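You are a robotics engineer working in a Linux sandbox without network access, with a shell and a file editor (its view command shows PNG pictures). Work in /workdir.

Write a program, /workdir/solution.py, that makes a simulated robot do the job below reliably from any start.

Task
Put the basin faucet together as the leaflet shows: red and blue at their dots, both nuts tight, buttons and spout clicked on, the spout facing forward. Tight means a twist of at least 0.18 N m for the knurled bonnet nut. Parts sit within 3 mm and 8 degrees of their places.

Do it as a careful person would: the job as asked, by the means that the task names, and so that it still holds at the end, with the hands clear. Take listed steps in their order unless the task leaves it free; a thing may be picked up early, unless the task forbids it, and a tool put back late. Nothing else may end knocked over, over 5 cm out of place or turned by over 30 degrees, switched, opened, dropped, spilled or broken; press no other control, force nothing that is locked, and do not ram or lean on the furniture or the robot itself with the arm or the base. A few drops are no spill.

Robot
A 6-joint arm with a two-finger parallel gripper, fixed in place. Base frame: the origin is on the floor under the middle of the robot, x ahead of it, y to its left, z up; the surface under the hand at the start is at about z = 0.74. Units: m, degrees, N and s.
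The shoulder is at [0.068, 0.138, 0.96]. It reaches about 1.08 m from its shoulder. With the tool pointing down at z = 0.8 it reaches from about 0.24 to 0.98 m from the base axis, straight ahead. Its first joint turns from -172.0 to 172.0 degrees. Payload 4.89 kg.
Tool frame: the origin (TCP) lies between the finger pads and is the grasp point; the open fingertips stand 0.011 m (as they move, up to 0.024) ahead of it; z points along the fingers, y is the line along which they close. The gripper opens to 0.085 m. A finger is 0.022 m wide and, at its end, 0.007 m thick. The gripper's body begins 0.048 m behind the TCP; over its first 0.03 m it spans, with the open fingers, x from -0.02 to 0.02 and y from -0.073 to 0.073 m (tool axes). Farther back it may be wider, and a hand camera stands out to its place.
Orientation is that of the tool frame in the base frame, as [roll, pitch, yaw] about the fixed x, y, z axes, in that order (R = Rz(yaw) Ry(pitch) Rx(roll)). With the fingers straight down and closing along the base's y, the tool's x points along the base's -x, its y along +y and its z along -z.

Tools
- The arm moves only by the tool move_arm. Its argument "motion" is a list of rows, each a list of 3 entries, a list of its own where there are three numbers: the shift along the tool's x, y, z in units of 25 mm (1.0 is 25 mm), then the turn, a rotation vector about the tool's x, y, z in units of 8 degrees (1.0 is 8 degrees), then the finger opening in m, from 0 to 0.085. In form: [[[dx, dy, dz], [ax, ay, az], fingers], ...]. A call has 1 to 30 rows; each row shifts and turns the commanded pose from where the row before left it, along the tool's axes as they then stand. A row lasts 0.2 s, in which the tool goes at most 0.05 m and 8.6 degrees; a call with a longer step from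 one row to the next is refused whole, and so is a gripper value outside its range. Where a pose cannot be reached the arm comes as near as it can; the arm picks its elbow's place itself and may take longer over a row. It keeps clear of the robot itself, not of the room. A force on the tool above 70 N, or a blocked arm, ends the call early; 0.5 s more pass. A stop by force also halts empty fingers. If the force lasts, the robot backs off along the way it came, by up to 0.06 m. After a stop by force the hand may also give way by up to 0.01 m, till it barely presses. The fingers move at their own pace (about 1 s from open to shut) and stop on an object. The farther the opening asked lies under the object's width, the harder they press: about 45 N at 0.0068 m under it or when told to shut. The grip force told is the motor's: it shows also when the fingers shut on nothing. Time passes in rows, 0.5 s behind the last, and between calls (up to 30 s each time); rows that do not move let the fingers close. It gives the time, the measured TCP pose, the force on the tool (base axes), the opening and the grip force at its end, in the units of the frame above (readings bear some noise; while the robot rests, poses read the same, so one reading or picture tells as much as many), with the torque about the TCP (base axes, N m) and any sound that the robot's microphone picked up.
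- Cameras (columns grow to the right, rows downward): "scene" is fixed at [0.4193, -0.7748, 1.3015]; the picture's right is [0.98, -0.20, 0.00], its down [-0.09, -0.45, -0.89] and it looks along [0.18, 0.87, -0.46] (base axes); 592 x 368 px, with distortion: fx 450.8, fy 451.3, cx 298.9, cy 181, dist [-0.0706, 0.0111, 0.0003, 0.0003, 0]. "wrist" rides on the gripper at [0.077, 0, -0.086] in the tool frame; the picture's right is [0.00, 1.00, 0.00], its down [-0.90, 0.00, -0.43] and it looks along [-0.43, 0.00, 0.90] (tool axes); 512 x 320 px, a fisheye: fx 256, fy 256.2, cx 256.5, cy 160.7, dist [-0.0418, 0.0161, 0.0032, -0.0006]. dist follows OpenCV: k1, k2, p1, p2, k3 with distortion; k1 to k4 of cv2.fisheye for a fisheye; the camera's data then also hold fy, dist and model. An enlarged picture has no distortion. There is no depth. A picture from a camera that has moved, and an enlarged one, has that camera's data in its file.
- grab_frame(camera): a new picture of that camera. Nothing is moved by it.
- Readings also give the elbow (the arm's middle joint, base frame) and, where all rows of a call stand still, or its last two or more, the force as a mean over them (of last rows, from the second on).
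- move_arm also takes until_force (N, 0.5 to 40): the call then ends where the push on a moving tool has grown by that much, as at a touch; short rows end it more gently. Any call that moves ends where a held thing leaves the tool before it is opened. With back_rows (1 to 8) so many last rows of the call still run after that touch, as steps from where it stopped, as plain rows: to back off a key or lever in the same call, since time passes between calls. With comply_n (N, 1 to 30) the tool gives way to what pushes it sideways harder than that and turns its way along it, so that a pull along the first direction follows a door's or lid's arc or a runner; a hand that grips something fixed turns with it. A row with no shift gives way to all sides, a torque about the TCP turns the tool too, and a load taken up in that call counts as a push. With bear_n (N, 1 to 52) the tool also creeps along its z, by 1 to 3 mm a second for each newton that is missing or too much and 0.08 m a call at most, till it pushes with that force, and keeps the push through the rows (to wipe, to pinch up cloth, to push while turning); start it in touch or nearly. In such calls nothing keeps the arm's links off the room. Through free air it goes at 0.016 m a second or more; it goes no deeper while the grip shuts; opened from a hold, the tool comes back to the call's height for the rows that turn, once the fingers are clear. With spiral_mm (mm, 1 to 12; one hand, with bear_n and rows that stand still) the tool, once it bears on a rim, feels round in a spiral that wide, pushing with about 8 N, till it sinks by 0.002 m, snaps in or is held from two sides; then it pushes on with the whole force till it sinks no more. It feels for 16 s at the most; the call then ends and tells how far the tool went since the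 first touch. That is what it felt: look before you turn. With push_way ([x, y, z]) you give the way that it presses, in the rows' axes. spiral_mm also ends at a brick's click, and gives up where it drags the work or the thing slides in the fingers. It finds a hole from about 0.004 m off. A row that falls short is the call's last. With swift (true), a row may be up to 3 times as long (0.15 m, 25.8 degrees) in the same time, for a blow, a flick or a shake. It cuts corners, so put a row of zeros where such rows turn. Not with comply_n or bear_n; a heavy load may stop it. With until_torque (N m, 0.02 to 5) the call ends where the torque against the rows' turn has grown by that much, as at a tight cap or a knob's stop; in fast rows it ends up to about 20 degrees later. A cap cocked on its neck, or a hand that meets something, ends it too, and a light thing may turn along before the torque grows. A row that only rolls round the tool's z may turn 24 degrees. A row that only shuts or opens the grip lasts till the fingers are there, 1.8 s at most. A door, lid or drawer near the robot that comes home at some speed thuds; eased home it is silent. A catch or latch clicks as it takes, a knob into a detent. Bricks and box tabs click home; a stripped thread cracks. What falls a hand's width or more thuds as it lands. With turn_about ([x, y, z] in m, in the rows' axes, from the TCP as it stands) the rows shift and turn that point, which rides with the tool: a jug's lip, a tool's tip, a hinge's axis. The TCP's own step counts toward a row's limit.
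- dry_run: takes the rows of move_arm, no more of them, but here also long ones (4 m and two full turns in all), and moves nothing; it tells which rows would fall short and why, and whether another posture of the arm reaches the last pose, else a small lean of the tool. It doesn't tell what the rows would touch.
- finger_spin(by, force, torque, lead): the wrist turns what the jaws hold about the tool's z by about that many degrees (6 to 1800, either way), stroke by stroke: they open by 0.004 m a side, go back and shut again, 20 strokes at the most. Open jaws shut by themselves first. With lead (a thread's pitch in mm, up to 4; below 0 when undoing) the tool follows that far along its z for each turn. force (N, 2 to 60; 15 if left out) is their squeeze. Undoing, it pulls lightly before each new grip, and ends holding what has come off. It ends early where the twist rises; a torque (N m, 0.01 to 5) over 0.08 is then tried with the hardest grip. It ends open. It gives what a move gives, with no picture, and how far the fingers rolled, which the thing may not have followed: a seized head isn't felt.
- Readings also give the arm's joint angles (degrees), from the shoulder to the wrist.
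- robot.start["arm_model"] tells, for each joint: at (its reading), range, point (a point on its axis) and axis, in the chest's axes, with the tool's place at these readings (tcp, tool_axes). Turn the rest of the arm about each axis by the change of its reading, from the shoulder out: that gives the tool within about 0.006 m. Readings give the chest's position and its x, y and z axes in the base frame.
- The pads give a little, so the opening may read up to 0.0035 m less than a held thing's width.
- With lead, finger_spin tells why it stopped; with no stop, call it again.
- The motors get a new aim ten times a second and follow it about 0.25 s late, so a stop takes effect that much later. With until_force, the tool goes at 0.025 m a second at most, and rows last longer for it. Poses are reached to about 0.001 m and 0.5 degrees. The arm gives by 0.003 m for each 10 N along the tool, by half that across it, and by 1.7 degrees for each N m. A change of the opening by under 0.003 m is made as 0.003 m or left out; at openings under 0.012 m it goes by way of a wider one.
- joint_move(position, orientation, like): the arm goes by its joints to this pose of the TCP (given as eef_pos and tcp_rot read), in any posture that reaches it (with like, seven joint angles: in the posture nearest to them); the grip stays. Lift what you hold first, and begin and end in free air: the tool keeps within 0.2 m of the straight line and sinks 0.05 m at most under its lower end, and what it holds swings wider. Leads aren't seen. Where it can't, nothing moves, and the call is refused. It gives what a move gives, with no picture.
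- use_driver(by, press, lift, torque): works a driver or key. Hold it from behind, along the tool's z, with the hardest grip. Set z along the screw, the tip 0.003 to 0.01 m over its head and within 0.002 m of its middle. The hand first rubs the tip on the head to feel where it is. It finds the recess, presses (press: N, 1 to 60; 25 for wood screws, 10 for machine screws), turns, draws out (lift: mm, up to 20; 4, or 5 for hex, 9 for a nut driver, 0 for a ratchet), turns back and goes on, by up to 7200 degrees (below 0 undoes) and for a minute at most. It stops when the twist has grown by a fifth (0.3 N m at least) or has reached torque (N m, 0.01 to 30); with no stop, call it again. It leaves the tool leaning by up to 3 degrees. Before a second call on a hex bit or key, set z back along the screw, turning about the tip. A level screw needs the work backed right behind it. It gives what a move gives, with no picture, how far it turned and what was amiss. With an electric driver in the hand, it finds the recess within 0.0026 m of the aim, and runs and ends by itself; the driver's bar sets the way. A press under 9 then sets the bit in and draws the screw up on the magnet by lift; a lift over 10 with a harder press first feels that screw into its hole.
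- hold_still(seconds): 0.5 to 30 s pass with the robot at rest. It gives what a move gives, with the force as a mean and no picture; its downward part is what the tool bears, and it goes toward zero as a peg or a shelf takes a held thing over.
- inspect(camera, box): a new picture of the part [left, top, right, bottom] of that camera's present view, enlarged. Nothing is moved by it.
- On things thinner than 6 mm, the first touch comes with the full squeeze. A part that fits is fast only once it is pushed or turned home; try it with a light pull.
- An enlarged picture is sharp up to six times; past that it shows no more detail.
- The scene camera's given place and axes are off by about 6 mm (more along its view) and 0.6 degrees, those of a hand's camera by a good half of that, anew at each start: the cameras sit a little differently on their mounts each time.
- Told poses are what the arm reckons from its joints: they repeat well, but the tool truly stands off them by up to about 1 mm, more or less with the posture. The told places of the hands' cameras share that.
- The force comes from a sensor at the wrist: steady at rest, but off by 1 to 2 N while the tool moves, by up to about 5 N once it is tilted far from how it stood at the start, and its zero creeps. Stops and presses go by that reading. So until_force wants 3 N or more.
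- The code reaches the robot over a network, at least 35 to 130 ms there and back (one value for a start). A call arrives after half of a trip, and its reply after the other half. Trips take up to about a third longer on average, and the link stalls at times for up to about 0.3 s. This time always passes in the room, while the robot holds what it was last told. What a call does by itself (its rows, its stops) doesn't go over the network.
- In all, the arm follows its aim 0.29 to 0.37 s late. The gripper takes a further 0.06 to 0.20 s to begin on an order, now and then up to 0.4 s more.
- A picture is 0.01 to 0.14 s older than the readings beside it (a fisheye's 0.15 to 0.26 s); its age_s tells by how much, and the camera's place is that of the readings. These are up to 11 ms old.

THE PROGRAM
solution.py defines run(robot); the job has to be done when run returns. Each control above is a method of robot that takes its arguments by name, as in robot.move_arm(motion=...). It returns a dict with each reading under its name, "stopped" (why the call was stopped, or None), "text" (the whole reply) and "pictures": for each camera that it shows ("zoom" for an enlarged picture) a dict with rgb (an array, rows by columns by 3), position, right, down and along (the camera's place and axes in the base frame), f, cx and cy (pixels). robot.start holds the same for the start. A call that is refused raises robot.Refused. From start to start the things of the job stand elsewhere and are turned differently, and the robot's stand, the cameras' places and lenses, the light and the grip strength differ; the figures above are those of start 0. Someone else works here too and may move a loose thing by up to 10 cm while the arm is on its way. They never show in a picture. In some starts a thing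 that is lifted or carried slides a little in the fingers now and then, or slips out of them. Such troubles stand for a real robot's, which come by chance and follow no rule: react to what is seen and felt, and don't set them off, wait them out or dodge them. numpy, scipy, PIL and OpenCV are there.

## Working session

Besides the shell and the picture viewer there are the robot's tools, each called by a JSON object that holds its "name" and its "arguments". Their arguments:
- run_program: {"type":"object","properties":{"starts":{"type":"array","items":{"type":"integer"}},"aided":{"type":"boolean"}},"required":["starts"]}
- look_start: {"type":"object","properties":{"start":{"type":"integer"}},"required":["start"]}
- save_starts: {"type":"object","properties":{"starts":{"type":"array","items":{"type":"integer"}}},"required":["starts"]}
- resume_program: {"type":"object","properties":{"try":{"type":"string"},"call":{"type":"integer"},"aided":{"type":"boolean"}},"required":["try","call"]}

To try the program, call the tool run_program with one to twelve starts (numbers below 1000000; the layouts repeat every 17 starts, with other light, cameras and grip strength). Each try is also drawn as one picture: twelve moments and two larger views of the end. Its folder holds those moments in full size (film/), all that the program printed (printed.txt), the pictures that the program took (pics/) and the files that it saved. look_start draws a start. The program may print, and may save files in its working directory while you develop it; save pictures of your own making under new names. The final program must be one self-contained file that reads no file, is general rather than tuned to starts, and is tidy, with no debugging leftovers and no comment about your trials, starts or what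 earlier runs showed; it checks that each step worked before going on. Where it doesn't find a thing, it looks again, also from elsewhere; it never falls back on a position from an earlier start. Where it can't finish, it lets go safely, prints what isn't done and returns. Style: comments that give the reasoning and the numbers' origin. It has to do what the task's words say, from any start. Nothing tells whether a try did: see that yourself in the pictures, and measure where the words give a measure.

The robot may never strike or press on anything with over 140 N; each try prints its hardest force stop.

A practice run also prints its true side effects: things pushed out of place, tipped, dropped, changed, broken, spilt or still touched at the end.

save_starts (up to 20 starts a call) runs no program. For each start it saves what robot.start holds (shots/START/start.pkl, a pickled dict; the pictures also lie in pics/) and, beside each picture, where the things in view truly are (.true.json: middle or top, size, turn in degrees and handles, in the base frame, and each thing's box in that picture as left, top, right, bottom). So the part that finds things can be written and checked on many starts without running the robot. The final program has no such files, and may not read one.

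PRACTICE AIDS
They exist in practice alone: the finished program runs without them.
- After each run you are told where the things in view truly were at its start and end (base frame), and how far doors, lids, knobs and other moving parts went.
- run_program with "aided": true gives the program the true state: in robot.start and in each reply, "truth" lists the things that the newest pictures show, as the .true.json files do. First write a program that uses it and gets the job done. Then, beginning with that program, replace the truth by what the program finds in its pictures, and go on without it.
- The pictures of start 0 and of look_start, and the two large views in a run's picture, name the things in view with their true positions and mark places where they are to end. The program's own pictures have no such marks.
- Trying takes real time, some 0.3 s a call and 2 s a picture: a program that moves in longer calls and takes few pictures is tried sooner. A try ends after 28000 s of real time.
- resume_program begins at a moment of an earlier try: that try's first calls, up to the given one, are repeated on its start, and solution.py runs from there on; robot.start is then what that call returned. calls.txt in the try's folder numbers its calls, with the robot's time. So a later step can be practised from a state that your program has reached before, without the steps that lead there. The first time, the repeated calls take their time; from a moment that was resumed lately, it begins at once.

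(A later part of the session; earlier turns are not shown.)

```bash
cd /workdir; cat src/e_arm.py src/f_world.py
```

```text
# ----------------------------------------------------------------- the arm

DOWN = pose(np.diag([-1.0, 1, -1]))  # the tool's attitude with the fingers straight down
WIDE_OPEN = 0.085
MID_REACH = 0.62  # half way between the nearest and the farthest that the arm reaches on the table


def tool_attitude(yaw, lean=0):
    """With yaw along the arm the camera is on the robot's side; lean tips the fingers toward it."""
    return turn(Z, yaw) @ DOWN @ turn(Y, lean)


def blend(start, end, share):
    """The pose that lies so far along the straight way between two."""
    swivel = untwist(inverse(start) @ end) * [0, 0, 0, share, share, share]
    return shift(share * (end - start)[:3, 3]) @ start @ twist(swivel)


def paced(way, step):
    """Poses along way(0..1), so close that each is one row of move_arm."""
    count = 1
    while True:
        poses = [way(share) for share in np.linspace(0, 1, count + 1)]
        moves = np.array([untwist(inverse(a) @ b) for a, b in zip(poses, poses[1:])])
        excess = (np.linalg.norm(moves.reshape(-1, 2, 3), axis=2) / [step, np.radians(8)]).max()
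        if excess <= 1:
            return poses[1:]
        count = int(count * excess) + 1


def straight(start, end, step):
    return paced(functools.partial(blend, start, end), step)


class Kinematics:
    """The arm's postures with the elbow up, from the lengths in the robot's own model."""

    def __init__(self, start):
        model = start["arm_model"]
        points, axes, tcp = (np.array(model[key]) for key in ("point", "axis", "tcp"))
        across, ahead = unit(axes[1]), np.array(model["tool_axes"][2])
        self.shoulder = start["chest position"] + points[0]
        self.upper, self.fore = np.linalg.norm(np.cross(np.diff(points[2:5], axis=0), across), axis=1)
        self.hand = (tcp - points[5]) @ ahead
        wrist = tcp - self.hand * ahead
        self.offset, self.neck = (wrist - points[0]) @ across, (points[4] - wrist) @ unit(axes[5])
        # Leaning back or folded tight, the arm would meet the robot's body; stretched, it is singular.
        self.ranges = np.delete(model["range"], 2, axis=0)
        self.ranges[1, 0], self.ranges[2], self.ranges[4] = -9, (8, 152), (20, 160)

    def solve(self, tool, spare=4):
        """The joint angles, with spare degrees to their stops, and points along forearm and wrist; or None."""
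        x, ahead = tool[:3, 0], tool[:3, 2]
        wrist = tool[:3, 3] - self.hand * ahead - self.shoulder
        if np.hypot(*wrist[:2]) < 2 * self.offset:
            return None
        pan = np.arctan2(wrist[1], wrist[0]) - np.arcsin(self.offset / np.hypot(*wrist[:2]))
        out, across = np.array([[np.cos(pan), np.sin(pan), 0], [-np.sin(pan), np.cos(pan), 0]])
        neck = unit(np.cross(across, ahead))
        knuckle = wrist + self.neck * neck
        reach, height = knuckle @ out, knuckle[2]
        cosine = (reach ** 2 + height ** 2 - self.upper ** 2 - self.fore ** 2) / (2 * self.upper * self.fore)
        if abs(cosine) > 1:
            return None
        bend = np.arccos(cosine)
        lift = np.arctan2(reach, height) - np.arctan2(self.fore * np.sin(bend), self.upper + self.fore * cosine)
        angles = np.degrees([pan, lift, bend, lift + bend - np.arctan2(neck[2], -neck @ out),
                             np.arccos(ahead @ across), np.arctan2(np.cross(neck, x) @ ahead, neck @ x)])
        if (angles - spare < self.ranges[:, 0]).any() or (angles + spare > self.ranges[:, 1]).any():
            return None
        elbow = self.upper * (np.sin(lift) * out + np.cos(lift) * Z)
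        chain = [elbow, knuckle - self.offset * across, knuckle, wrist]
        return angles, self.shoulder + np.vstack([np.linspace(a, b, 6) for a, b in zip(chain, chain[1:])])

    @staticmethod
    def attitude(angles):
        pan, lift, bend, pitch, swivel, roll = angles
        return turn(Z, pan) @ turn(Y, lift + bend - pitch) @ turn(X, 90 - swivel) @ DOWN @ turn(Z, roll)

    def polar(self, point):
        """A point's distance from the first joint's axis, its bearing from there and its height."""
        return np.array([np.hypot(*(point - self.shoulder)[:2]), heading(point - self.shoulder), point[2]])

    def point(self, radius, bearing, height):
        return np.r_[self.shoulder[:2], height] + radius * turn(Z, bearing)[:3, 0]


class Arm:
    """The robot's controls in terms of poses.

    The rows of move_arm add up on a commanded pose that is never told, and the
    tool sticks up to 0.6 mm and 0.3 degrees off it. So that pose, the aim, is
    tracked here and corrected by the readings with a Kalman filter.
    """

    def __init__(self, robot):
        self.robot, self.kinematics = robot, Kinematics(robot.start)
        self.opening = WIDE_OPEN
        self.held = None  # the part in the fingers, as a body in the tool frame
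        self.clicked = False  # whether a click has been heard since this was last cleared
        self.note(robot.start, resync=True)
        self.fisheye = robot.start["pictures"]["wrist"]
        self.camera = inverse(self.tool) @ camera_pose(self.fisheye)

    def note(self, reply, resync=False):
        self.reply, self.width = reply, reply["grip_width"]
        self.force = np.array(reply["ft_force"])
        self.clicked |= any(word in str(reply.get("heard")) for word in ("snap", "click"))
        self.tool = pose(Rotation.from_euler("xyz", reply["tcp_rot"], degrees=True).as_matrix(), reply["eef_pos"])
        if resync:
            self.aim, self.doubt = self.tool, np.diag(np.repeat([1 * MM, 0.006], 3) ** 2)

    def angles(self):
        return np.delete(self.reply["joint angles"], 2)

    def correct_aim(self, travelled):
        # An error in the aim's turn becomes one of position as the tool travels.
        growth = np.eye(6)
        growth[:3, 3:] = np.cross(travelled, np.eye(3))
        self.doubt = growth @ self.doubt @ growth.T + np.diag(np.repeat([0.1 * MM, 0.0003], 3) ** 2)
        gain = self.doubt @ np.linalg.inv(self.doubt + np.diag(np.repeat([0.5 * MM, 0.004], 3) ** 2))
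        change = gain @ np.r_[(self.tool - self.aim)[:3, 3], untwist(self.tool @ inverse(self.aim))[3:]]
        self.aim = pose((twist(change) @ self.aim)[:3, :3], self.aim[:3, 3] + change[:3])
        self.doubt -= gain @ self.doubt

    def follow(self, poses, steer=True, **options):
        """Go through the poses, one a row. Returns why the robot stopped early, or None."""
        while poses:
            # A correction of the aim may have made the first step too long for one row.
            poses = straight(self.aim, poses[0], 0.045) + poses[1:]
            stretch = [self.aim, *poses[:30]]
            moves = [untwist(inverse(a) @ b) for a, b in zip(stretch, stretch[1:])]
            rows = [[(move[:3] / 0.025).tolist(), (np.degrees(move[3:]) / 8).tolist(), float(self.opening)]
                    for move in moves]
            reply = self.robot.move_arm(motion=rows, **options)
            self.aim, bearing = stretch[-1], "bear_n" in options
            self.note(reply, resync=bool(reply["stopped"]) or bearing)
            if not reply["stopped"]:
                poses = poses[30:]
                if steer and not bearing and "out of reach" not in reply["text"]:
                    self.correct_aim((stretch[-1] - stretch[0])[:3, 3])
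            elif "left the tool" in reply["stopped"] and self.held:
                self.held = None
                raise Setback("it slipped out of the fingers")
            elif "left the tool" in reply["stopped"] and not bearing:
                # Fingers that have only pushed a part are told of its leaving too; they go on.
                poses = poses[np.argmin([abs(place - self.aim).sum() for place in poses[:30]]):]
            else:
                return reply["stopped"]
        return None

    def move(self, poses):
        """Go through free air; a stop there is a setback."""
        if stopped := self.follow(poses):
            raise Setback(stopped)

    def feel(self, target, force, step=4 * MM):
        """Go straight toward the target till something pushes back so hard. Tells whether it did.

        The stop comes a row and a half late, which adds 5 N for each mm of step.
        """
        return bool(self.follow(straight(self.aim, target, step), steer=False, until_force=force))

    def bear(self, force, poses=None, **options):
        """Push straight down with that force, for two seconds or while going through the poses."""
        self.follow(poses or [self.aim] * 10, bear_n=force, push_way=(-self.aim[2, :3]).tolist(), **options)

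    def unload(self):
        """Back the aim out of what is pressed; the arm gives 3 mm for each 10 N, half that sideways."""
        self.follow([shift(self.force * [0.15, 0.15, 0.3] * MM) @ self.aim], steer=False)
        self.note(self.reply, resync=True)

    def fingertips(self):
        return carry(self.tool, fingertip(self.width) * Z)

    def grip(self, opening):
        self.opening = opening
        self.follow([self.aim], steer=False)

    def picture(self, point=None, size=None):
        """An enlarged picture, size wide at that point; without a point, the widest square one."""
        box = [96, 0, 416, 320]
        if point is not None:
            local = carry(inverse(self.tool @ self.camera), point)
            tilt = np.radians(angle(local, Z))
            bent = tilt * np.polyval([*self.fisheye["dist"][::-1], 1], tilt ** 2)
            middle = [self.fisheye["cx"], self.fisheye["cy"]] + self.fisheye["f"] * bent * unit(local[:2])
            # A box of 64 pixels is enlarged a little past the six times at which it stays sharp.
            half = np.clip(self.fisheye["f"] * size / 2 / np.linalg.norm(local), 32, 160)
            middle = np.clip(middle, half, [512 - half, 320 - half])
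            box = np.r_[middle - half, middle + half].astype(int).tolist()
        # Pictures are up to 0.26 s older than the readings, so the arm has to be at rest.
        self.note(self.robot.hold_still(seconds=0.5))
        return self.robot.inspect(camera="wrist", box=box)["pictures"]["zoom"]


# ------------------------------------------------- what stands where

class Table:
    """A map of the work surface: where it is bare, and how high the clutter behind it may stand."""

    def __init__(self, views, centre):
        self.grid = square(np.r_[centre[:2], TABLE], 0.85)
        seen = np.any([view.paint_at(self.grid) & GREEN for view in views], 0)
        self.bare = cv2.morphologyEx(np.uint8(seen), cv2.MORPH_OPEN, disc(0.02)) > 0
        wide = cv2.findNonZero(cv2.morphologyEx(np.uint8(self.bare), cv2.MORPH_OPEN, disc(0.06)))
        if wide is None:
            raise Setback("no table in sight")
        self.top = cv2.fillConvexPoly(np.uint8(self.bare * 0), cv2.convexHull(wide), 1) > 0
        self.rise = np.zeros(self.bare.shape)

    def at(self, layer, points):
        cells = ((points - self.grid[0, 0])[..., :2] / CELL + 0.5).astype(int).clip(0, len(layer) - 1)
        return layer[cells[..., 1], cells[..., 0]]

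    def mark_clutter(self, base, known):
        """What is neither bare, nor known, nor as small as a part is the leaflet, a box or the wall."""
        strange = np.uint8(~self.bare & ~footprint(known, self.grid, 0.025))
        clutter = cv2.morphologyEx(strange, cv2.MORPH_OPEN, disc(0.07))
        self.top &= cv2.dilate(clutter, disc(0.02)) == 0
        # The leaflet leans back at some 55 degrees and is 0.27 m high, like the tallest of the rest.
        back = base.pose[:3, 1]
        behind = (clutter > 0) & ((self.grid - base.middle()) @ back > 0)
        depth = np.cumprod([self.at(behind, self.grid - way * back) for way in np.arange(0, 0.17, CELL)], 0).sum(0)
        self.rise = np.minimum(depth * CELL * np.tan(np.radians(62)), 0.3)

    def gap(self, points):
        """How high the points stand over the table and the clutter."""
        return points[..., 2] - TABLE - self.at(self.rise, points)


class Room:
    """The things that the arm has to keep clear of, as a cloud of points over the table's map."""

    AMPLE = 0.03  # more room than this isn't told apart

    def __init__(self, kinematics, table, bodies):
        self.kinematics, self.table = kinematics, table
        self.points = np.vstack([body.skin() for body in bodies] + [[0, 0, 0]])
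        self.tree = cKDTree(self.points, balanced_tree=False)

    def gap(self, points):
        return (self.table.gap(points) if self.table else points[..., 2] - TABLE).min()

    def distance(self, body):
        """From a body to the nearest thing."""
        local = carry(inverse(body.pose), self.points)
        low, high = body.shape.corners.min(0) - self.AMPLE, body.shape.corners.max(0) + self.AMPLE
        near = local[((local > low) & (local < high)).all(1)]
        return body.shape.distance(near).min(initial=self.AMPLE)

    def clearance(self, tool, width, spare=4):
        """The least room round hand and forearm at a pose; below 0 where they touch or don't reach."""
        posture = self.kinematics.solve(tool, spare)
        hand = Body(gripper(width), tool)
        corners = carry(tool, hand.shape.corners)
        # The fingers alone may come close to the table.
        if posture is None or self.gap(corners[:FINGER_CORNERS]) < 0.5 * MM:
            return -1
        # Forearm and wrist are under 0.055 m in radius.
        links = min(self.tree.query(posture[1], distance_upper_bound=0.1)[0].min(), self.gap(posture[1])) - 0.055
        least = min(links, self.gap(corners[FINGER_CORNERS:]))
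        return least if least < 0 else min(least, self.distance(hand))

    def top_near(self, places):
        """The height of the tallest thing within 0.14 m of these places, to allow for one that was moved."""
        apart = cKDTree(places[:, :2]).query(self.points[:, :2], distance_upper_bound=0.14)[0]
        return self.points[np.isfinite(apart), 2].max(initial=TABLE)


class World:
    """The things by name, as last seen. Parts that are in the hand or lost have no entry."""

    def __init__(self, kinematics):
        self.kinematics, self.table, self.things, self.mounted = kinematics, None, {}, set()
        self.last_seen = {}  # where to begin the search for a lost part

    def others(self, *names):
        return [body for name, body in self.things.items() if name not in names]

    def room(self, *without):
        return Room(self.kinematics, self.table, self.others(*without))

    def free_spot(self, name, near):
        """A place for a part with bare table all round, well within reach and not far from near."""
        table = self.table
        free = table.top & ~footprint(self.others(name), table.grid, 0.01)
        space = cv2.distanceTransform(np.uint8(free), cv2.DIST_L2, 5) * CELL
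        reach = np.linalg.norm((table.grid - self.kinematics.shoulder)[..., :2], axis=-1)
        away = np.linalg.norm(table.grid - near, axis=-1)
        score = np.minimum(space, 0.12) - np.maximum(abs(reach - MID_REACH) - 0.12, 0) - 0.04 * away
        return table.grid[np.unravel_index(score.argmax(), score.shape)]
```

```bash
cd /workdir; cat src/g_scout.py src/h_hands.py
```

```text
def travel(arm, room, target):
    """Rise, swing round the first joint over the things on the way, and come down to the target."""
    kinematics, width = arm.kinematics, round(max(arm.opening, arm.width), 3)
    posture = kinematics.solve(target, 0)
    if posture is None:
        raise Setback("a place is out of reach")
    # Turning as the joints would keeps the wrist off its stops, whichever way round that is.
    first, last = arm.angles(), posture[0]
    ends = np.array([kinematics.polar(arm.aim[:3, 3]), kinematics.polar(target[:3, 3])])

    def swing(ends, share):
        return (shift(kinematics.point(*(ends[0] + share * (ends[1] - ends[0]))))
                @ kinematics.attitude(first + share * (last - first)))

    shares = np.linspace(0, 1, 15)
    direct = np.array([swing(ends, share) for share in shares])
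    corners = np.vstack([gripper(width).corners] + ([carry(arm.held.pose, arm.held.shape.corners)] if arm.held else []))
    level = room.top_near(direct[:, :3, 3]) + 0.025 - (direct[:, 2, :3] @ corners.T).min()
    for higher, inward in sorted(itertools.product((0, 0.05, 0.1, 0.18), (0, 0.03, 0.07, 0.12, 0.2)), key=sum):
        # The arm is freest in the middle of its reach.
        aloft = ends + np.clip(MID_REACH - ends[:, :1], -inward, inward) * X
        way = functools.partial(swing, np.maximum(aloft, [0, -np.inf, level + higher]))
        if all(room.clearance(way(share), width, spare=0) > 0.012 for share in shares):
            step = 0.025 if arm.held else 0.04
            # The arm lags and cuts corners, so it rests for a row at each.
            return arm.move([*straight(arm.aim, way(0), step), way(0), *paced(way, step), way(1),
                             *straight(way(1), target, 0.025)])
    raise Setback("no clear way for the arm")


# ------------------------------------------------------------ looking about

class Scout:
    """Takes the camera round and keeps the world's picture of the things up to date."""

    def __init__(self, arm, world):
        self.arm, self.world, self.lens = arm, world, None

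    def view(self, point=None, size=None):
        return View(self.arm.picture(point, size), self.lens, self.arm.tool, round(self.arm.width, 3))

    def sweep(self, radius, lean, bearings):
        """Wide pictures from an arc 0.33 m over the table, which is above all that stands on it."""
        self.arm.opening = WIDE_OPEN
        for bearing in bearings:
            place = self.arm.kinematics.point(radius, bearing, TABLE + 0.33)
            travel(self.arm, self.world.room(), shift(place) @ tool_attitude(bearing, lean))
            yield self.arm.picture(), self.arm.tool

    def survey(self, radius, lean, bearings):
        shots = list(self.sweep(radius, lean, bearings))
        self.lens = self.lens or Lens(table_colour([picture for picture, _ in shots]))
        return [View(picture, self.lens, tool, WIDE_OPEN) for picture, tool in shots]

    def survey_far(self):
        """The back of the table, from those places of an outer arc that lie over it."""
        kinematics, table = self.arm.kinematics, self.world.table
        bearings = kinematics.polar(self.world.things["base"].middle())[1] + np.arange(54, -55, -18)
        return self.survey(0.72, -12, [bearing for bearing in bearings
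                                       if table.at(table.top, kinematics.point(0.72, bearing, TABLE))])

    def look_round(self, point, size, count, hidden_by=()):
        """Close-ups of a point from directions as different as the arm and the room allow."""
        arm, room = self.arm, self.world.room()
        arm.opening, options = WIDE_OPEN, []
        for yaw, lean in itertools.product(range(0, 360, 15), range(-20, 61, 10)):
            attitude = tool_attitude(yaw, lean)
            # The hand stays above the standing spout, the tallest of the things that may not be known yet.
            for distance in (0.3, 0.36):
                tool = shift(point - carry(attitude @ arm.camera, distance * Z)) @ attitude
                if carry(tool, gripper(WIDE_OPEN).corners)[:, 2].min() > TABLE + 0.145:
                    if room.clearance(tool, WIDE_OPEN) > 0.025:
                        options.append((tool, (tool @ arm.camera)[:3, 2], arm.kinematics.solve(tool)[0][5]))
                    break
        # What stands within 0.02 m of the point is its seat, which hides a part only partly.
        options = [o for o in options
                   if first_hit(hidden_by, point - 0.3 * o[1], o[1][None], 4 * MM)[0] > 0.28] or options
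        # Views 45 degrees apart place a point well enough; past that, the least turning of the wrist decides.
        roll = arm.angles()[5]
        chosen = sorted(options, key=lambda o: angle(o[1], -Z) + 0.1 * abs(o[2] - roll))[:1]
        while len(chosen) < min(count, len(options)):
            chosen.append(max(options, key=lambda o: min(45 if count < 4 else 90, *(angle(o[1], c[1]) for c in chosen))
                              - 0.05 * abs(o[2] - roll)))
        views = []
        for tool, _, _ in sorted(chosen, key=lambda o: o[2] * np.sign(-roll)):
            travel(arm, room, tool)
            views.append(self.view(point, size))
        return views

    def find_base(self):
        """Find the base and, on it, how the camera sits on the hand. Returns the wide views taken."""
        # The scene camera is set up to look at the work, so the search starts where its axis meets the table.
        scene = camera_pose(self.arm.robot.start["pictures"]["scene"])
        focus = scene[:3, 3] + scene[:3, 2] * (TABLE - scene[2, 3]) / scene[2, 2]
        bearing, views = self.arm.kinematics.polar(focus)[1], []
        for radius, offsets in ((0.48, np.arange(-54, 55, 18)), (0.6, np.arange(63, -64, -18))):
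            views += self.survey(radius, 0, bearing + offsets)
            table = Table(views, focus)
            score, base = base_guess(views, table)
            if score < LIKELY:
                continue
            table.mark_clutter(base, [base])
            self.world.table, self.world.things["base"] = table, base
            close = self.look_round(base.middle(), 0.28, 7)
            base = calibrate(close + best_views(views, base.middle()), base)
            if quality(close, base, []) > LIKELY:
                self.world.things["base"] = base
                return views
        raise Setback("the faucet's base is not to be seen")

    def open_up(self):
        """Find the base, map the table and take stock of the kit."""
        world = self.world
        views = self.find_base()
        views += self.survey_far()
        world.table = Table(views, world.things["base"].middle())
        self.search(views, "rest")
        world.table.mark_clutter(world.things["base"], world.others())
        # The spout is hard to see against the leaflet and is the worst obstacle, so it gets more views.
        world.last_seen["spout"] = world.things.get("rest", world.things["base"]).middle()
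        views += self.look_round(world.last_seen["spout"], 0.4, 5)
        doubtful = self.search_all(views, KIT)
        for name in doubtful:
            with contextlib.suppress(Setback):  # it is sought again when its turn comes
                self.locate(name)

    def search_all(self, views, names):
        """Seek these things and return those that remain in doubt.

        One piece of chrome is easily taken for another. So the clear finds come
        first: they explain patches that the others might be drawn to.
        """
        for least in (SURE, FAINT):
            missing = [name for name in names if name not in self.world.things]
            scores = {name: self.search(views, name, least) for name in missing if name != "spout" or least < SURE}
        return [name for name, score in scores.items() if score < (SURE if name == "spout" else LIKELY)]

    def search(self, views, name, least=FAINT):
        """Seek a thing on what the others leave unexplained, and note it if its quality is the least asked."""
        world, table = self.world, self.world.table
        others, part, rest = world.others(), KIT.get(name), world.things.get("rest")
        if name == "rest":
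            score, body = find_rest(views, table, others)
        elif part is SPOUT:
            score, body = find_spout(views, table, world.last_seen[name], others)
        else:
            fallen = name in world.last_seen
            reach = np.linalg.norm((table.grid - world.kinematics.shoulder)[..., :2], axis=-1)
            free = table.top & (reach < 1.15) & ~footprint(others, table.grid, 0.002)
            spots = patches(views, table.grid + min(1.5 * part.middle[2], 0.02 if fallen else 0.04) * Z,
                            part.mark, part.size, free, 4)
            score, body = find_part(views, part, spots, others, fallen)
            if part is ROD and rest:
                in_holder = refit(views, [Body(ROD, rest.pose @ shift(np.r_[HOLDER, 12] * MM))], others)
                score, body = best_of([(score, body), in_holder])
        if score > least:
            world.things[name] = body
        return score

    def confirm(self, name):
        """Look closely at a part where it is thought to be, and place it exactly. Tells whether it is there."""
        world = self.world
        body, others = world.things[name], world.others(name)
        part, middle = body.shape, body.middle()
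        if part is SPOUT:
            views = self.look_round(middle, 0.24, 6)
            # Its two ends look so much alike that even a good fit may have them swapped.
            found = best_of([refit(views, [body], others, 6 * MM), find_spout(views, world.table, middle, others)])
        else:
            views = self.look_round(middle, 2 * part.radius + 0.04, 2, others)
            turned = [body.at(body.pose @ yaw) for yaw in yaws(part.period or 1, 15)]
            found = refit(views, turned, others, 4 * MM)
            if found[0] < SURE:
                found = best_of([found, find_part(views, part, [middle], others, True)])
        if found[0] > LIKELY:
            world.things[name] = found[1]
        return found[0] > LIKELY

    def locate(self, name):
        """Make sure where a part is: first where it was, then round about there, then all over the table."""
        world = self.world
        if name in world.things:
            world.last_seen[name] = world.things[name].middle()
            if self.confirm(name):
                return
        base = world.things["base"].middle()
        last_seen = world.last_seen.setdefault(name, base)
        for attempt in range(3):
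            world.things.pop(name, None)
            if attempt == 1:
                bearing = self.arm.kinematics.polar(base)[1]
                views = self.survey(0.48, 0, bearing + np.arange(-54, 55, 18)) + self.survey_far()
            else:
                views = self.look_round(np.r_[last_seen[:2], TABLE + 0.02], 0.36, 5)
            self.search_all(views, [*self.forget_moved(views), name])
            if name in world.things and self.confirm(name):
                return
        world.things.pop(name, None)
        raise Setback("it is nowhere to be seen")

    def forget_moved(self, views):
        """Drop the loose things that these views no longer show at their places, and return their names."""
        world, moved = self.world, []
        for name, body in world.things.items():
            near = best_views(views, body.middle())
            if name != "base" and name not in world.mounted and len(near) > 2:
                moved += [name] * bool(refit(near, [body], world.others(name))[0] < FAINT)
        world.last_seen.update((name, world.things.pop(name).middle()) for name in moved)
        return moved


# ------------------------------------------------------------ handling parts

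# pose is the tool's in the part's frame; opening is the fingers' on their way to it.
Grip = namedtuple("Grip", "pose width opening cost working")
APPROACH = 0.05  # the hand comes to a grip, and leaves it, along the fingers for so far


def openings(width):
    """The fingers pass 9 mm from a part; where that is too wide, 4 mm."""
    return [(round(width + 0.018, 3), 0), (round(width + 0.008, 3), 0.4)]


def from_above(fingertips, width, step, openings):
    """Grips along a part's axis, all round it in steps of so many degrees."""
    return [Grip(shift((fingertips + fingertip(width)) * Z) @ tool_attitude(spin), width, opening, cost, True)
            for opening, cost in openings for spin in range(0, 360, step)]


def working_grips(part):
    hold = part.holds[0]
    return from_above(part.fingertips, hold.width, hold.step, openings(hold.width))


def other_grips(part, places):
    """Grips from any side in which the hand comes from above, and clears the table, at all these places."""
    grips = []
    offsets = np.array(list(itertools.product((0, -6, 6), (3, 5, 8, 12, 16)))) * MM
    for hold in part.holds:
        way = hold.end - hold.start
        line = hold.start + spaced(0, 1, MM / np.linalg.norm(way))[:, None] * way
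        closed, tip = gripper(round(hold.width, 3)), fingertip(hold.width)
        # A point of the hold's line comes to lie on the pad: so far aside, and so far from the fingertips.
        on_pad = np.tile(np.c_[offsets[:, 0], 0 * offsets[:, 0], tip - offsets[:, 1]], (5, 1))
        on_line = np.repeat(line[(spaced(0, len(line), len(line) / 4.5)).astype(int)], len(offsets), axis=0)
        for spin, pitch in itertools.product(range(0, 360, hold.step), np.arange(-180, 180, 7.5)):
            axes = axes_along(unit(way)) @ tool_attitude(spin, pitch)[:3, :3]
            tilts = np.array([angle(place[:3, :3] @ axes[:, 2], -Z) for place in places])
            slants = np.array([abs(place[2, :3] @ axes[:, 1]) for place in places])
            if tilts.max() > 62 or slants.max() > 0.55:
                continue
            origins = on_line - on_pad @ axes.T
            local = (line - origins[:, None]) @ axes
            # Contact counts in full where it lies 4 mm or more inside the pad's edges.
            inside = np.minimum(0.011 - abs(local[..., 0]), 0.015 - abs(tip - 0.015 - local[..., 2]))
            contact = np.clip(inside / (4 * MM), 0, 1).sum(1)
            fingers = origins[:, None] + closed.corners[:FINGER_CORNERS] @ axes.T
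            lowest = np.min([carry(place, fingers)[..., 2].min(1) for place in places], 0) - TABLE
            lever = np.linalg.norm(on_line - part.middle, axis=1)
            costs = 6 / (contact + 0.1) + 8 * lever + ((tilts / 55) ** 2).sum() + 2 * slants.sum()
            costs[(lowest < np.maximum(1.2 * MM, 0.012 * slants.max())) | (contact < 3)] = np.inf
            for index in np.argsort(costs)[:4]:
                place = pose(axes, origins[index])
                if costs[index] < np.inf and Body(closed, place).distance(part.skin[::5]).min() > -1.2 * MM:
                    grips += [Grip(place, hold.width, opening, costs[index] + cost, False)
                              for opening, cost in openings(hold.width)]
                    break
    return sorted(grips, key=lambda grip: grip.cost)


def access(room, tool, grip):
    """What it costs to come to a grip or to leave it: the less room, the more; inf if there is none."""
    if room.kinematics.solve(tool) is None:
        return np.inf
    cost = 0
    for place, width in ((tool, round(grip.width, 3)), (tool, grip.opening),
                         (tool @ shift(-APPROACH / 2 * Z), grip.opening), (tool @ shift(-APPROACH * Z), grip.opening),
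                         (shift(APPROACH * Z) @ tool, round(grip.width, 3))):
        clearance = room.clearance(place, width)
        if clearance < 2 * MM:
            return np.inf
        cost += 0.5 * (1 - clearance / room.AMPLE) ** 4
    return cost


def likeness(tool, other):
    """1 for two poses in which the fingers stand alike, fading over 20 mm or 20 degrees."""
    apart = abs(inverse(tool) @ other) - np.eye(4)
    return np.exp(-((apart / [0.5, 0.5, 0.5, 0.02]) ** 2).sum())


Plan = namedtuple("Plan", "cost grip goal")


class Hands:
    """Takes parts up, sees how they lie in the fingers, and puts them down."""

    def __init__(self, arm, world, scout):
        self.arm, self.world, self.scout = arm, world, scout
        self.grip = None  # the last one taken
        self.failed = []  # the tool's poses at grips that came to nothing

    def plan(self, name, grips, goals):
        """The best way to take a part and to bring it to one of the goals (pose and cost), or None."""
        body, room, solve = self.world.things[name], self.world.room(name), self.arm.kinematics.solve
        best = Plan(np.inf, None, None)
        for grip in grips:
            if grip.cost >= best.cost:
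                break
            tool = body.pose @ grip.pose
            cost = grip.cost + access(room, tool, grip) + sum(likeness(tool, failed) for failed in self.failed)
            if cost >= best.cost:
                continue
            roll = solve(tool)[0][5]
            cost += abs(roll - self.arm.angles()[5]) / 900
            reachable = [(cost + extra + abs(posture[0][5] - roll) / 900, index)
                         for index, (goal, extra) in enumerate(goals) if (posture := solve(goal @ grip.pose))]
            for so_far, index in sorted(reachable)[:8]:
                goal = goals[index][0]
                if so_far < best.cost and (total := so_far + access(room, goal @ grip.pose, grip)) < best.cost:
                    best = Plan(total, grip, goal)
        return best if best.grip else None

    def close_on(self, name, grip):
        """Go to a part, check that it is still there, and close the fingers on it."""
        arm, world = self.arm, self.world
        body = world.things[name]
        tool = body.pose @ grip.pose
        self.grip, arm.opening = grip, grip.opening
        self.failed.append(tool)
        travel(arm, world.room(), tool @ shift(-APPROACH * Z))
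        view = self.scout.view(body.middle(), 2 * body.shape.radius + 0.02)
        score, seen = best_fit([view], [body], world.others(name), freedom((3, 3, 0), (0, 0, 0)), 3 * MM)
        if score < 0.8 * LIKELY or np.linalg.norm(seen.middle() - body.middle()) > 4 * MM:
            raise Setback("it is no longer where it was seen")
        if arm.feel(tool, 7) or np.linalg.norm((arm.tool - tool)[:3, 3]) > 3 * MM:
            raise Setback("the fingers met something on their way")
        # 7 mm under a rigid part's width gives the full squeeze; the soft seal gives way by as much.
        arm.grip(max(grip.width - 7 * MM, 0))
        if body.shape is not SEAL and not -4 * MM < arm.width - grip.width < 2.5 * MM:
            raise Setback("the fingers did not close on it")
        # The fingers centre the part between them; the other ways it lies as the tool came to stand.
        arm.held = body.at(shift((inverse(arm.tool) @ tool)[:3, 3] * [1, 0, 1]) @ inverse(grip.pose))
        del world.things[name], self.failed[-1]

    def lift(self, plumb):
        """Raise the held part; unless plumb, at the slant that best frees it from what it leans on."""
        arm, room, way = self.arm, self.world.room(), Z
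        if not plumb:
            ways = [Z] + [unit(Z + slant * out) for slant in (0.4, 1) for out in circle(1, 1)]
            width = round(arm.width, 3)

            def freeness(way):
                tools = [shift(way * far) @ arm.tool for far in np.linspace(0.01, APPROACH, 5)]
                return 0.02 * way[2] + sum(min(room.distance(arm.held.at(tool @ arm.held.pose)),
                                               room.clearance(tool, width), 8 * MM) for tool in tools)
            way = max(ways, key=freeness)
        if arm.feel(shift(APPROACH * way) @ arm.aim, 14):
            raise Setback("it is caught on something")

    def check_held(self):
        """See how the part lies in the fingers: it may have slid or swung between the pads."""
        arm, others, axes = self.arm, self.world.others(), self.arm.tool[:3, :3]
        shape = squeezed_seal(arm.held.pose[1, :3]) if arm.held.shape is SEAL else arm.held.shape
        body = Body(shape, self.held_pose())
        views = [self.scout.view(body.middle(), 2 * shape.radius + 0.025)]
        score, seen = best_fit(views, [body], others, freedom((0.3, 0, 0), (0, 0, 0), axes), 1.5 * MM)
        pads = carry(arm.tool, (fingertip(arm.width) - 6 * MM) * Z)
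        sinking = unit(axes[2, 1] * axes[:, 1] - Z)
        # What hangs plumb and balanced between the pads can only slide straight down.
        plumb = self.grip.working and shape is not SPOUT
        free = freedom((0.3, 0, 3), (0, 0, 0), axes) if plumb else freedom((3, 0.2, 3), (0.2, 6, 0.2), axes)
        guesses = [body.at(shift(slid * MM * sinking) @ about(pads, turn(axes[:, 1], swung)) @ body.pose)
                   for slid in (0, 3, 6, 10) for swung in ((0,) if plumb else (0, -7, 7, -16, 16))]
        slid_score, slid = best_fit(views, guesses, others, free, 3 * MM)
        if max(score, slid_score) < 0.8 * FAINT:
            raise Setback("it can't be made out in the fingers")
        # One picture misjudges depth by 1 mm and tilt by 2 degrees, so only more than that is believed.
        change = untwist(inverse(seen.pose) @ slid.pose)
        if slid_score > score + 0.03 and (np.linalg.norm(slid.middle() - seen.middle()) > 1.5 * MM
                                          or np.linalg.norm(change[3:]) > np.radians(3.5)):
            seen = slid
        arm.held = arm.held.at(inverse(arm.tool) @ seen.pose)

    def held_pose(self):
        return self.arm.tool @ self.arm.held.pose

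    def over(self, goal, height):
        """The tool's pose that has the held part so high over a goal."""
        return shift(height * Z) @ goal @ inverse(self.arm.held.pose)

    def hover(self, goal, height):
        """Carry the held part to so high over a goal, and set it right there by a look."""
        travel(self.arm, self.world.room(), self.over(goal, height))
        self.check_held()
        self.arm.move(straight(self.arm.aim, self.over(goal, height), 0.01))

    def let_go(self, name, level=None):
        """Open and withdraw. level is the height of the part's foot, if a push has made it slide in the pads."""
        arm, place = self.arm, self.held_pose()
        place[2, 3] = level or place[2, 3]
        self.world.things[name], arm.held = arm.held.at(place), None
        arm.grip(self.grip.opening)
        self.withdraw()

    def withdraw(self):
        self.arm.feel(self.arm.aim @ shift(-APPROACH * Z), 12)

    def put_down(self, name, goal):
        """Set the held part on the table, by feel."""
        self.arm.feel(self.over(goal, -APPROACH), 4, 2 * MM)
        self.let_go(name)
        self.world.things[name] = self.world.things[name].at(goal)

    def clear(self, name):
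        """After a setback, get the hand empty and clear; a part that is still in it goes back to the table."""
        arm = self.arm
        if arm.held:
            arm.unload()
            self.lift(plumb=True)
            place = self.held_pose()
            goal = resting(arm.held.shape, pose(place[:3, :3]), self.world.free_spot(name, place[:3, 3])).pose
            travel(arm, self.world.room(), self.over(goal, 0.03))
            self.put_down(name, goal)
        elif arm.opening < WIDE_OPEN:
            arm.unload()
            arm.grip(max(arm.width, self.grip.opening))
            self.withdraw()

    def set_aside(self, name):
        """Move a part that is too far, hemmed in or the wrong way up to a free spot, and right it."""
        body = self.world.things[name]
        part, spot = body.shape, self.world.free_spot(name, body.middle())
        # The hand tilts by 60 degrees at most, so what is upside down is first laid on its side.
        lying = [turn(X, side) @ turn(Z, spin) for side in (90, -90) for spin in ((0,) if part is SPOUT else (0, 45, 90))]
        for attitudes in ([lying] if part in (SPOUT, ROD) else [[np.eye(4)], lying]):
            plans = []
            for attitude in attitudes:
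                place = resting(part, attitude, spot).pose
                goals = [(about(spot, yaw) @ place, 0) for yaw in yaws(360, 30)]
                plans.append(self.plan(name, other_grips(part, [body.pose, place]), goals))
            if plan := min(filter(None, plans), key=lambda plan: plan.cost, default=None):
                self.close_on(name, plan.grip)
                self.lift(plumb=False)
                self.hover(plan.goal, 0.025)
                return self.put_down(name, plan.goal)
        raise Setback("there is no way to take hold of it")
```

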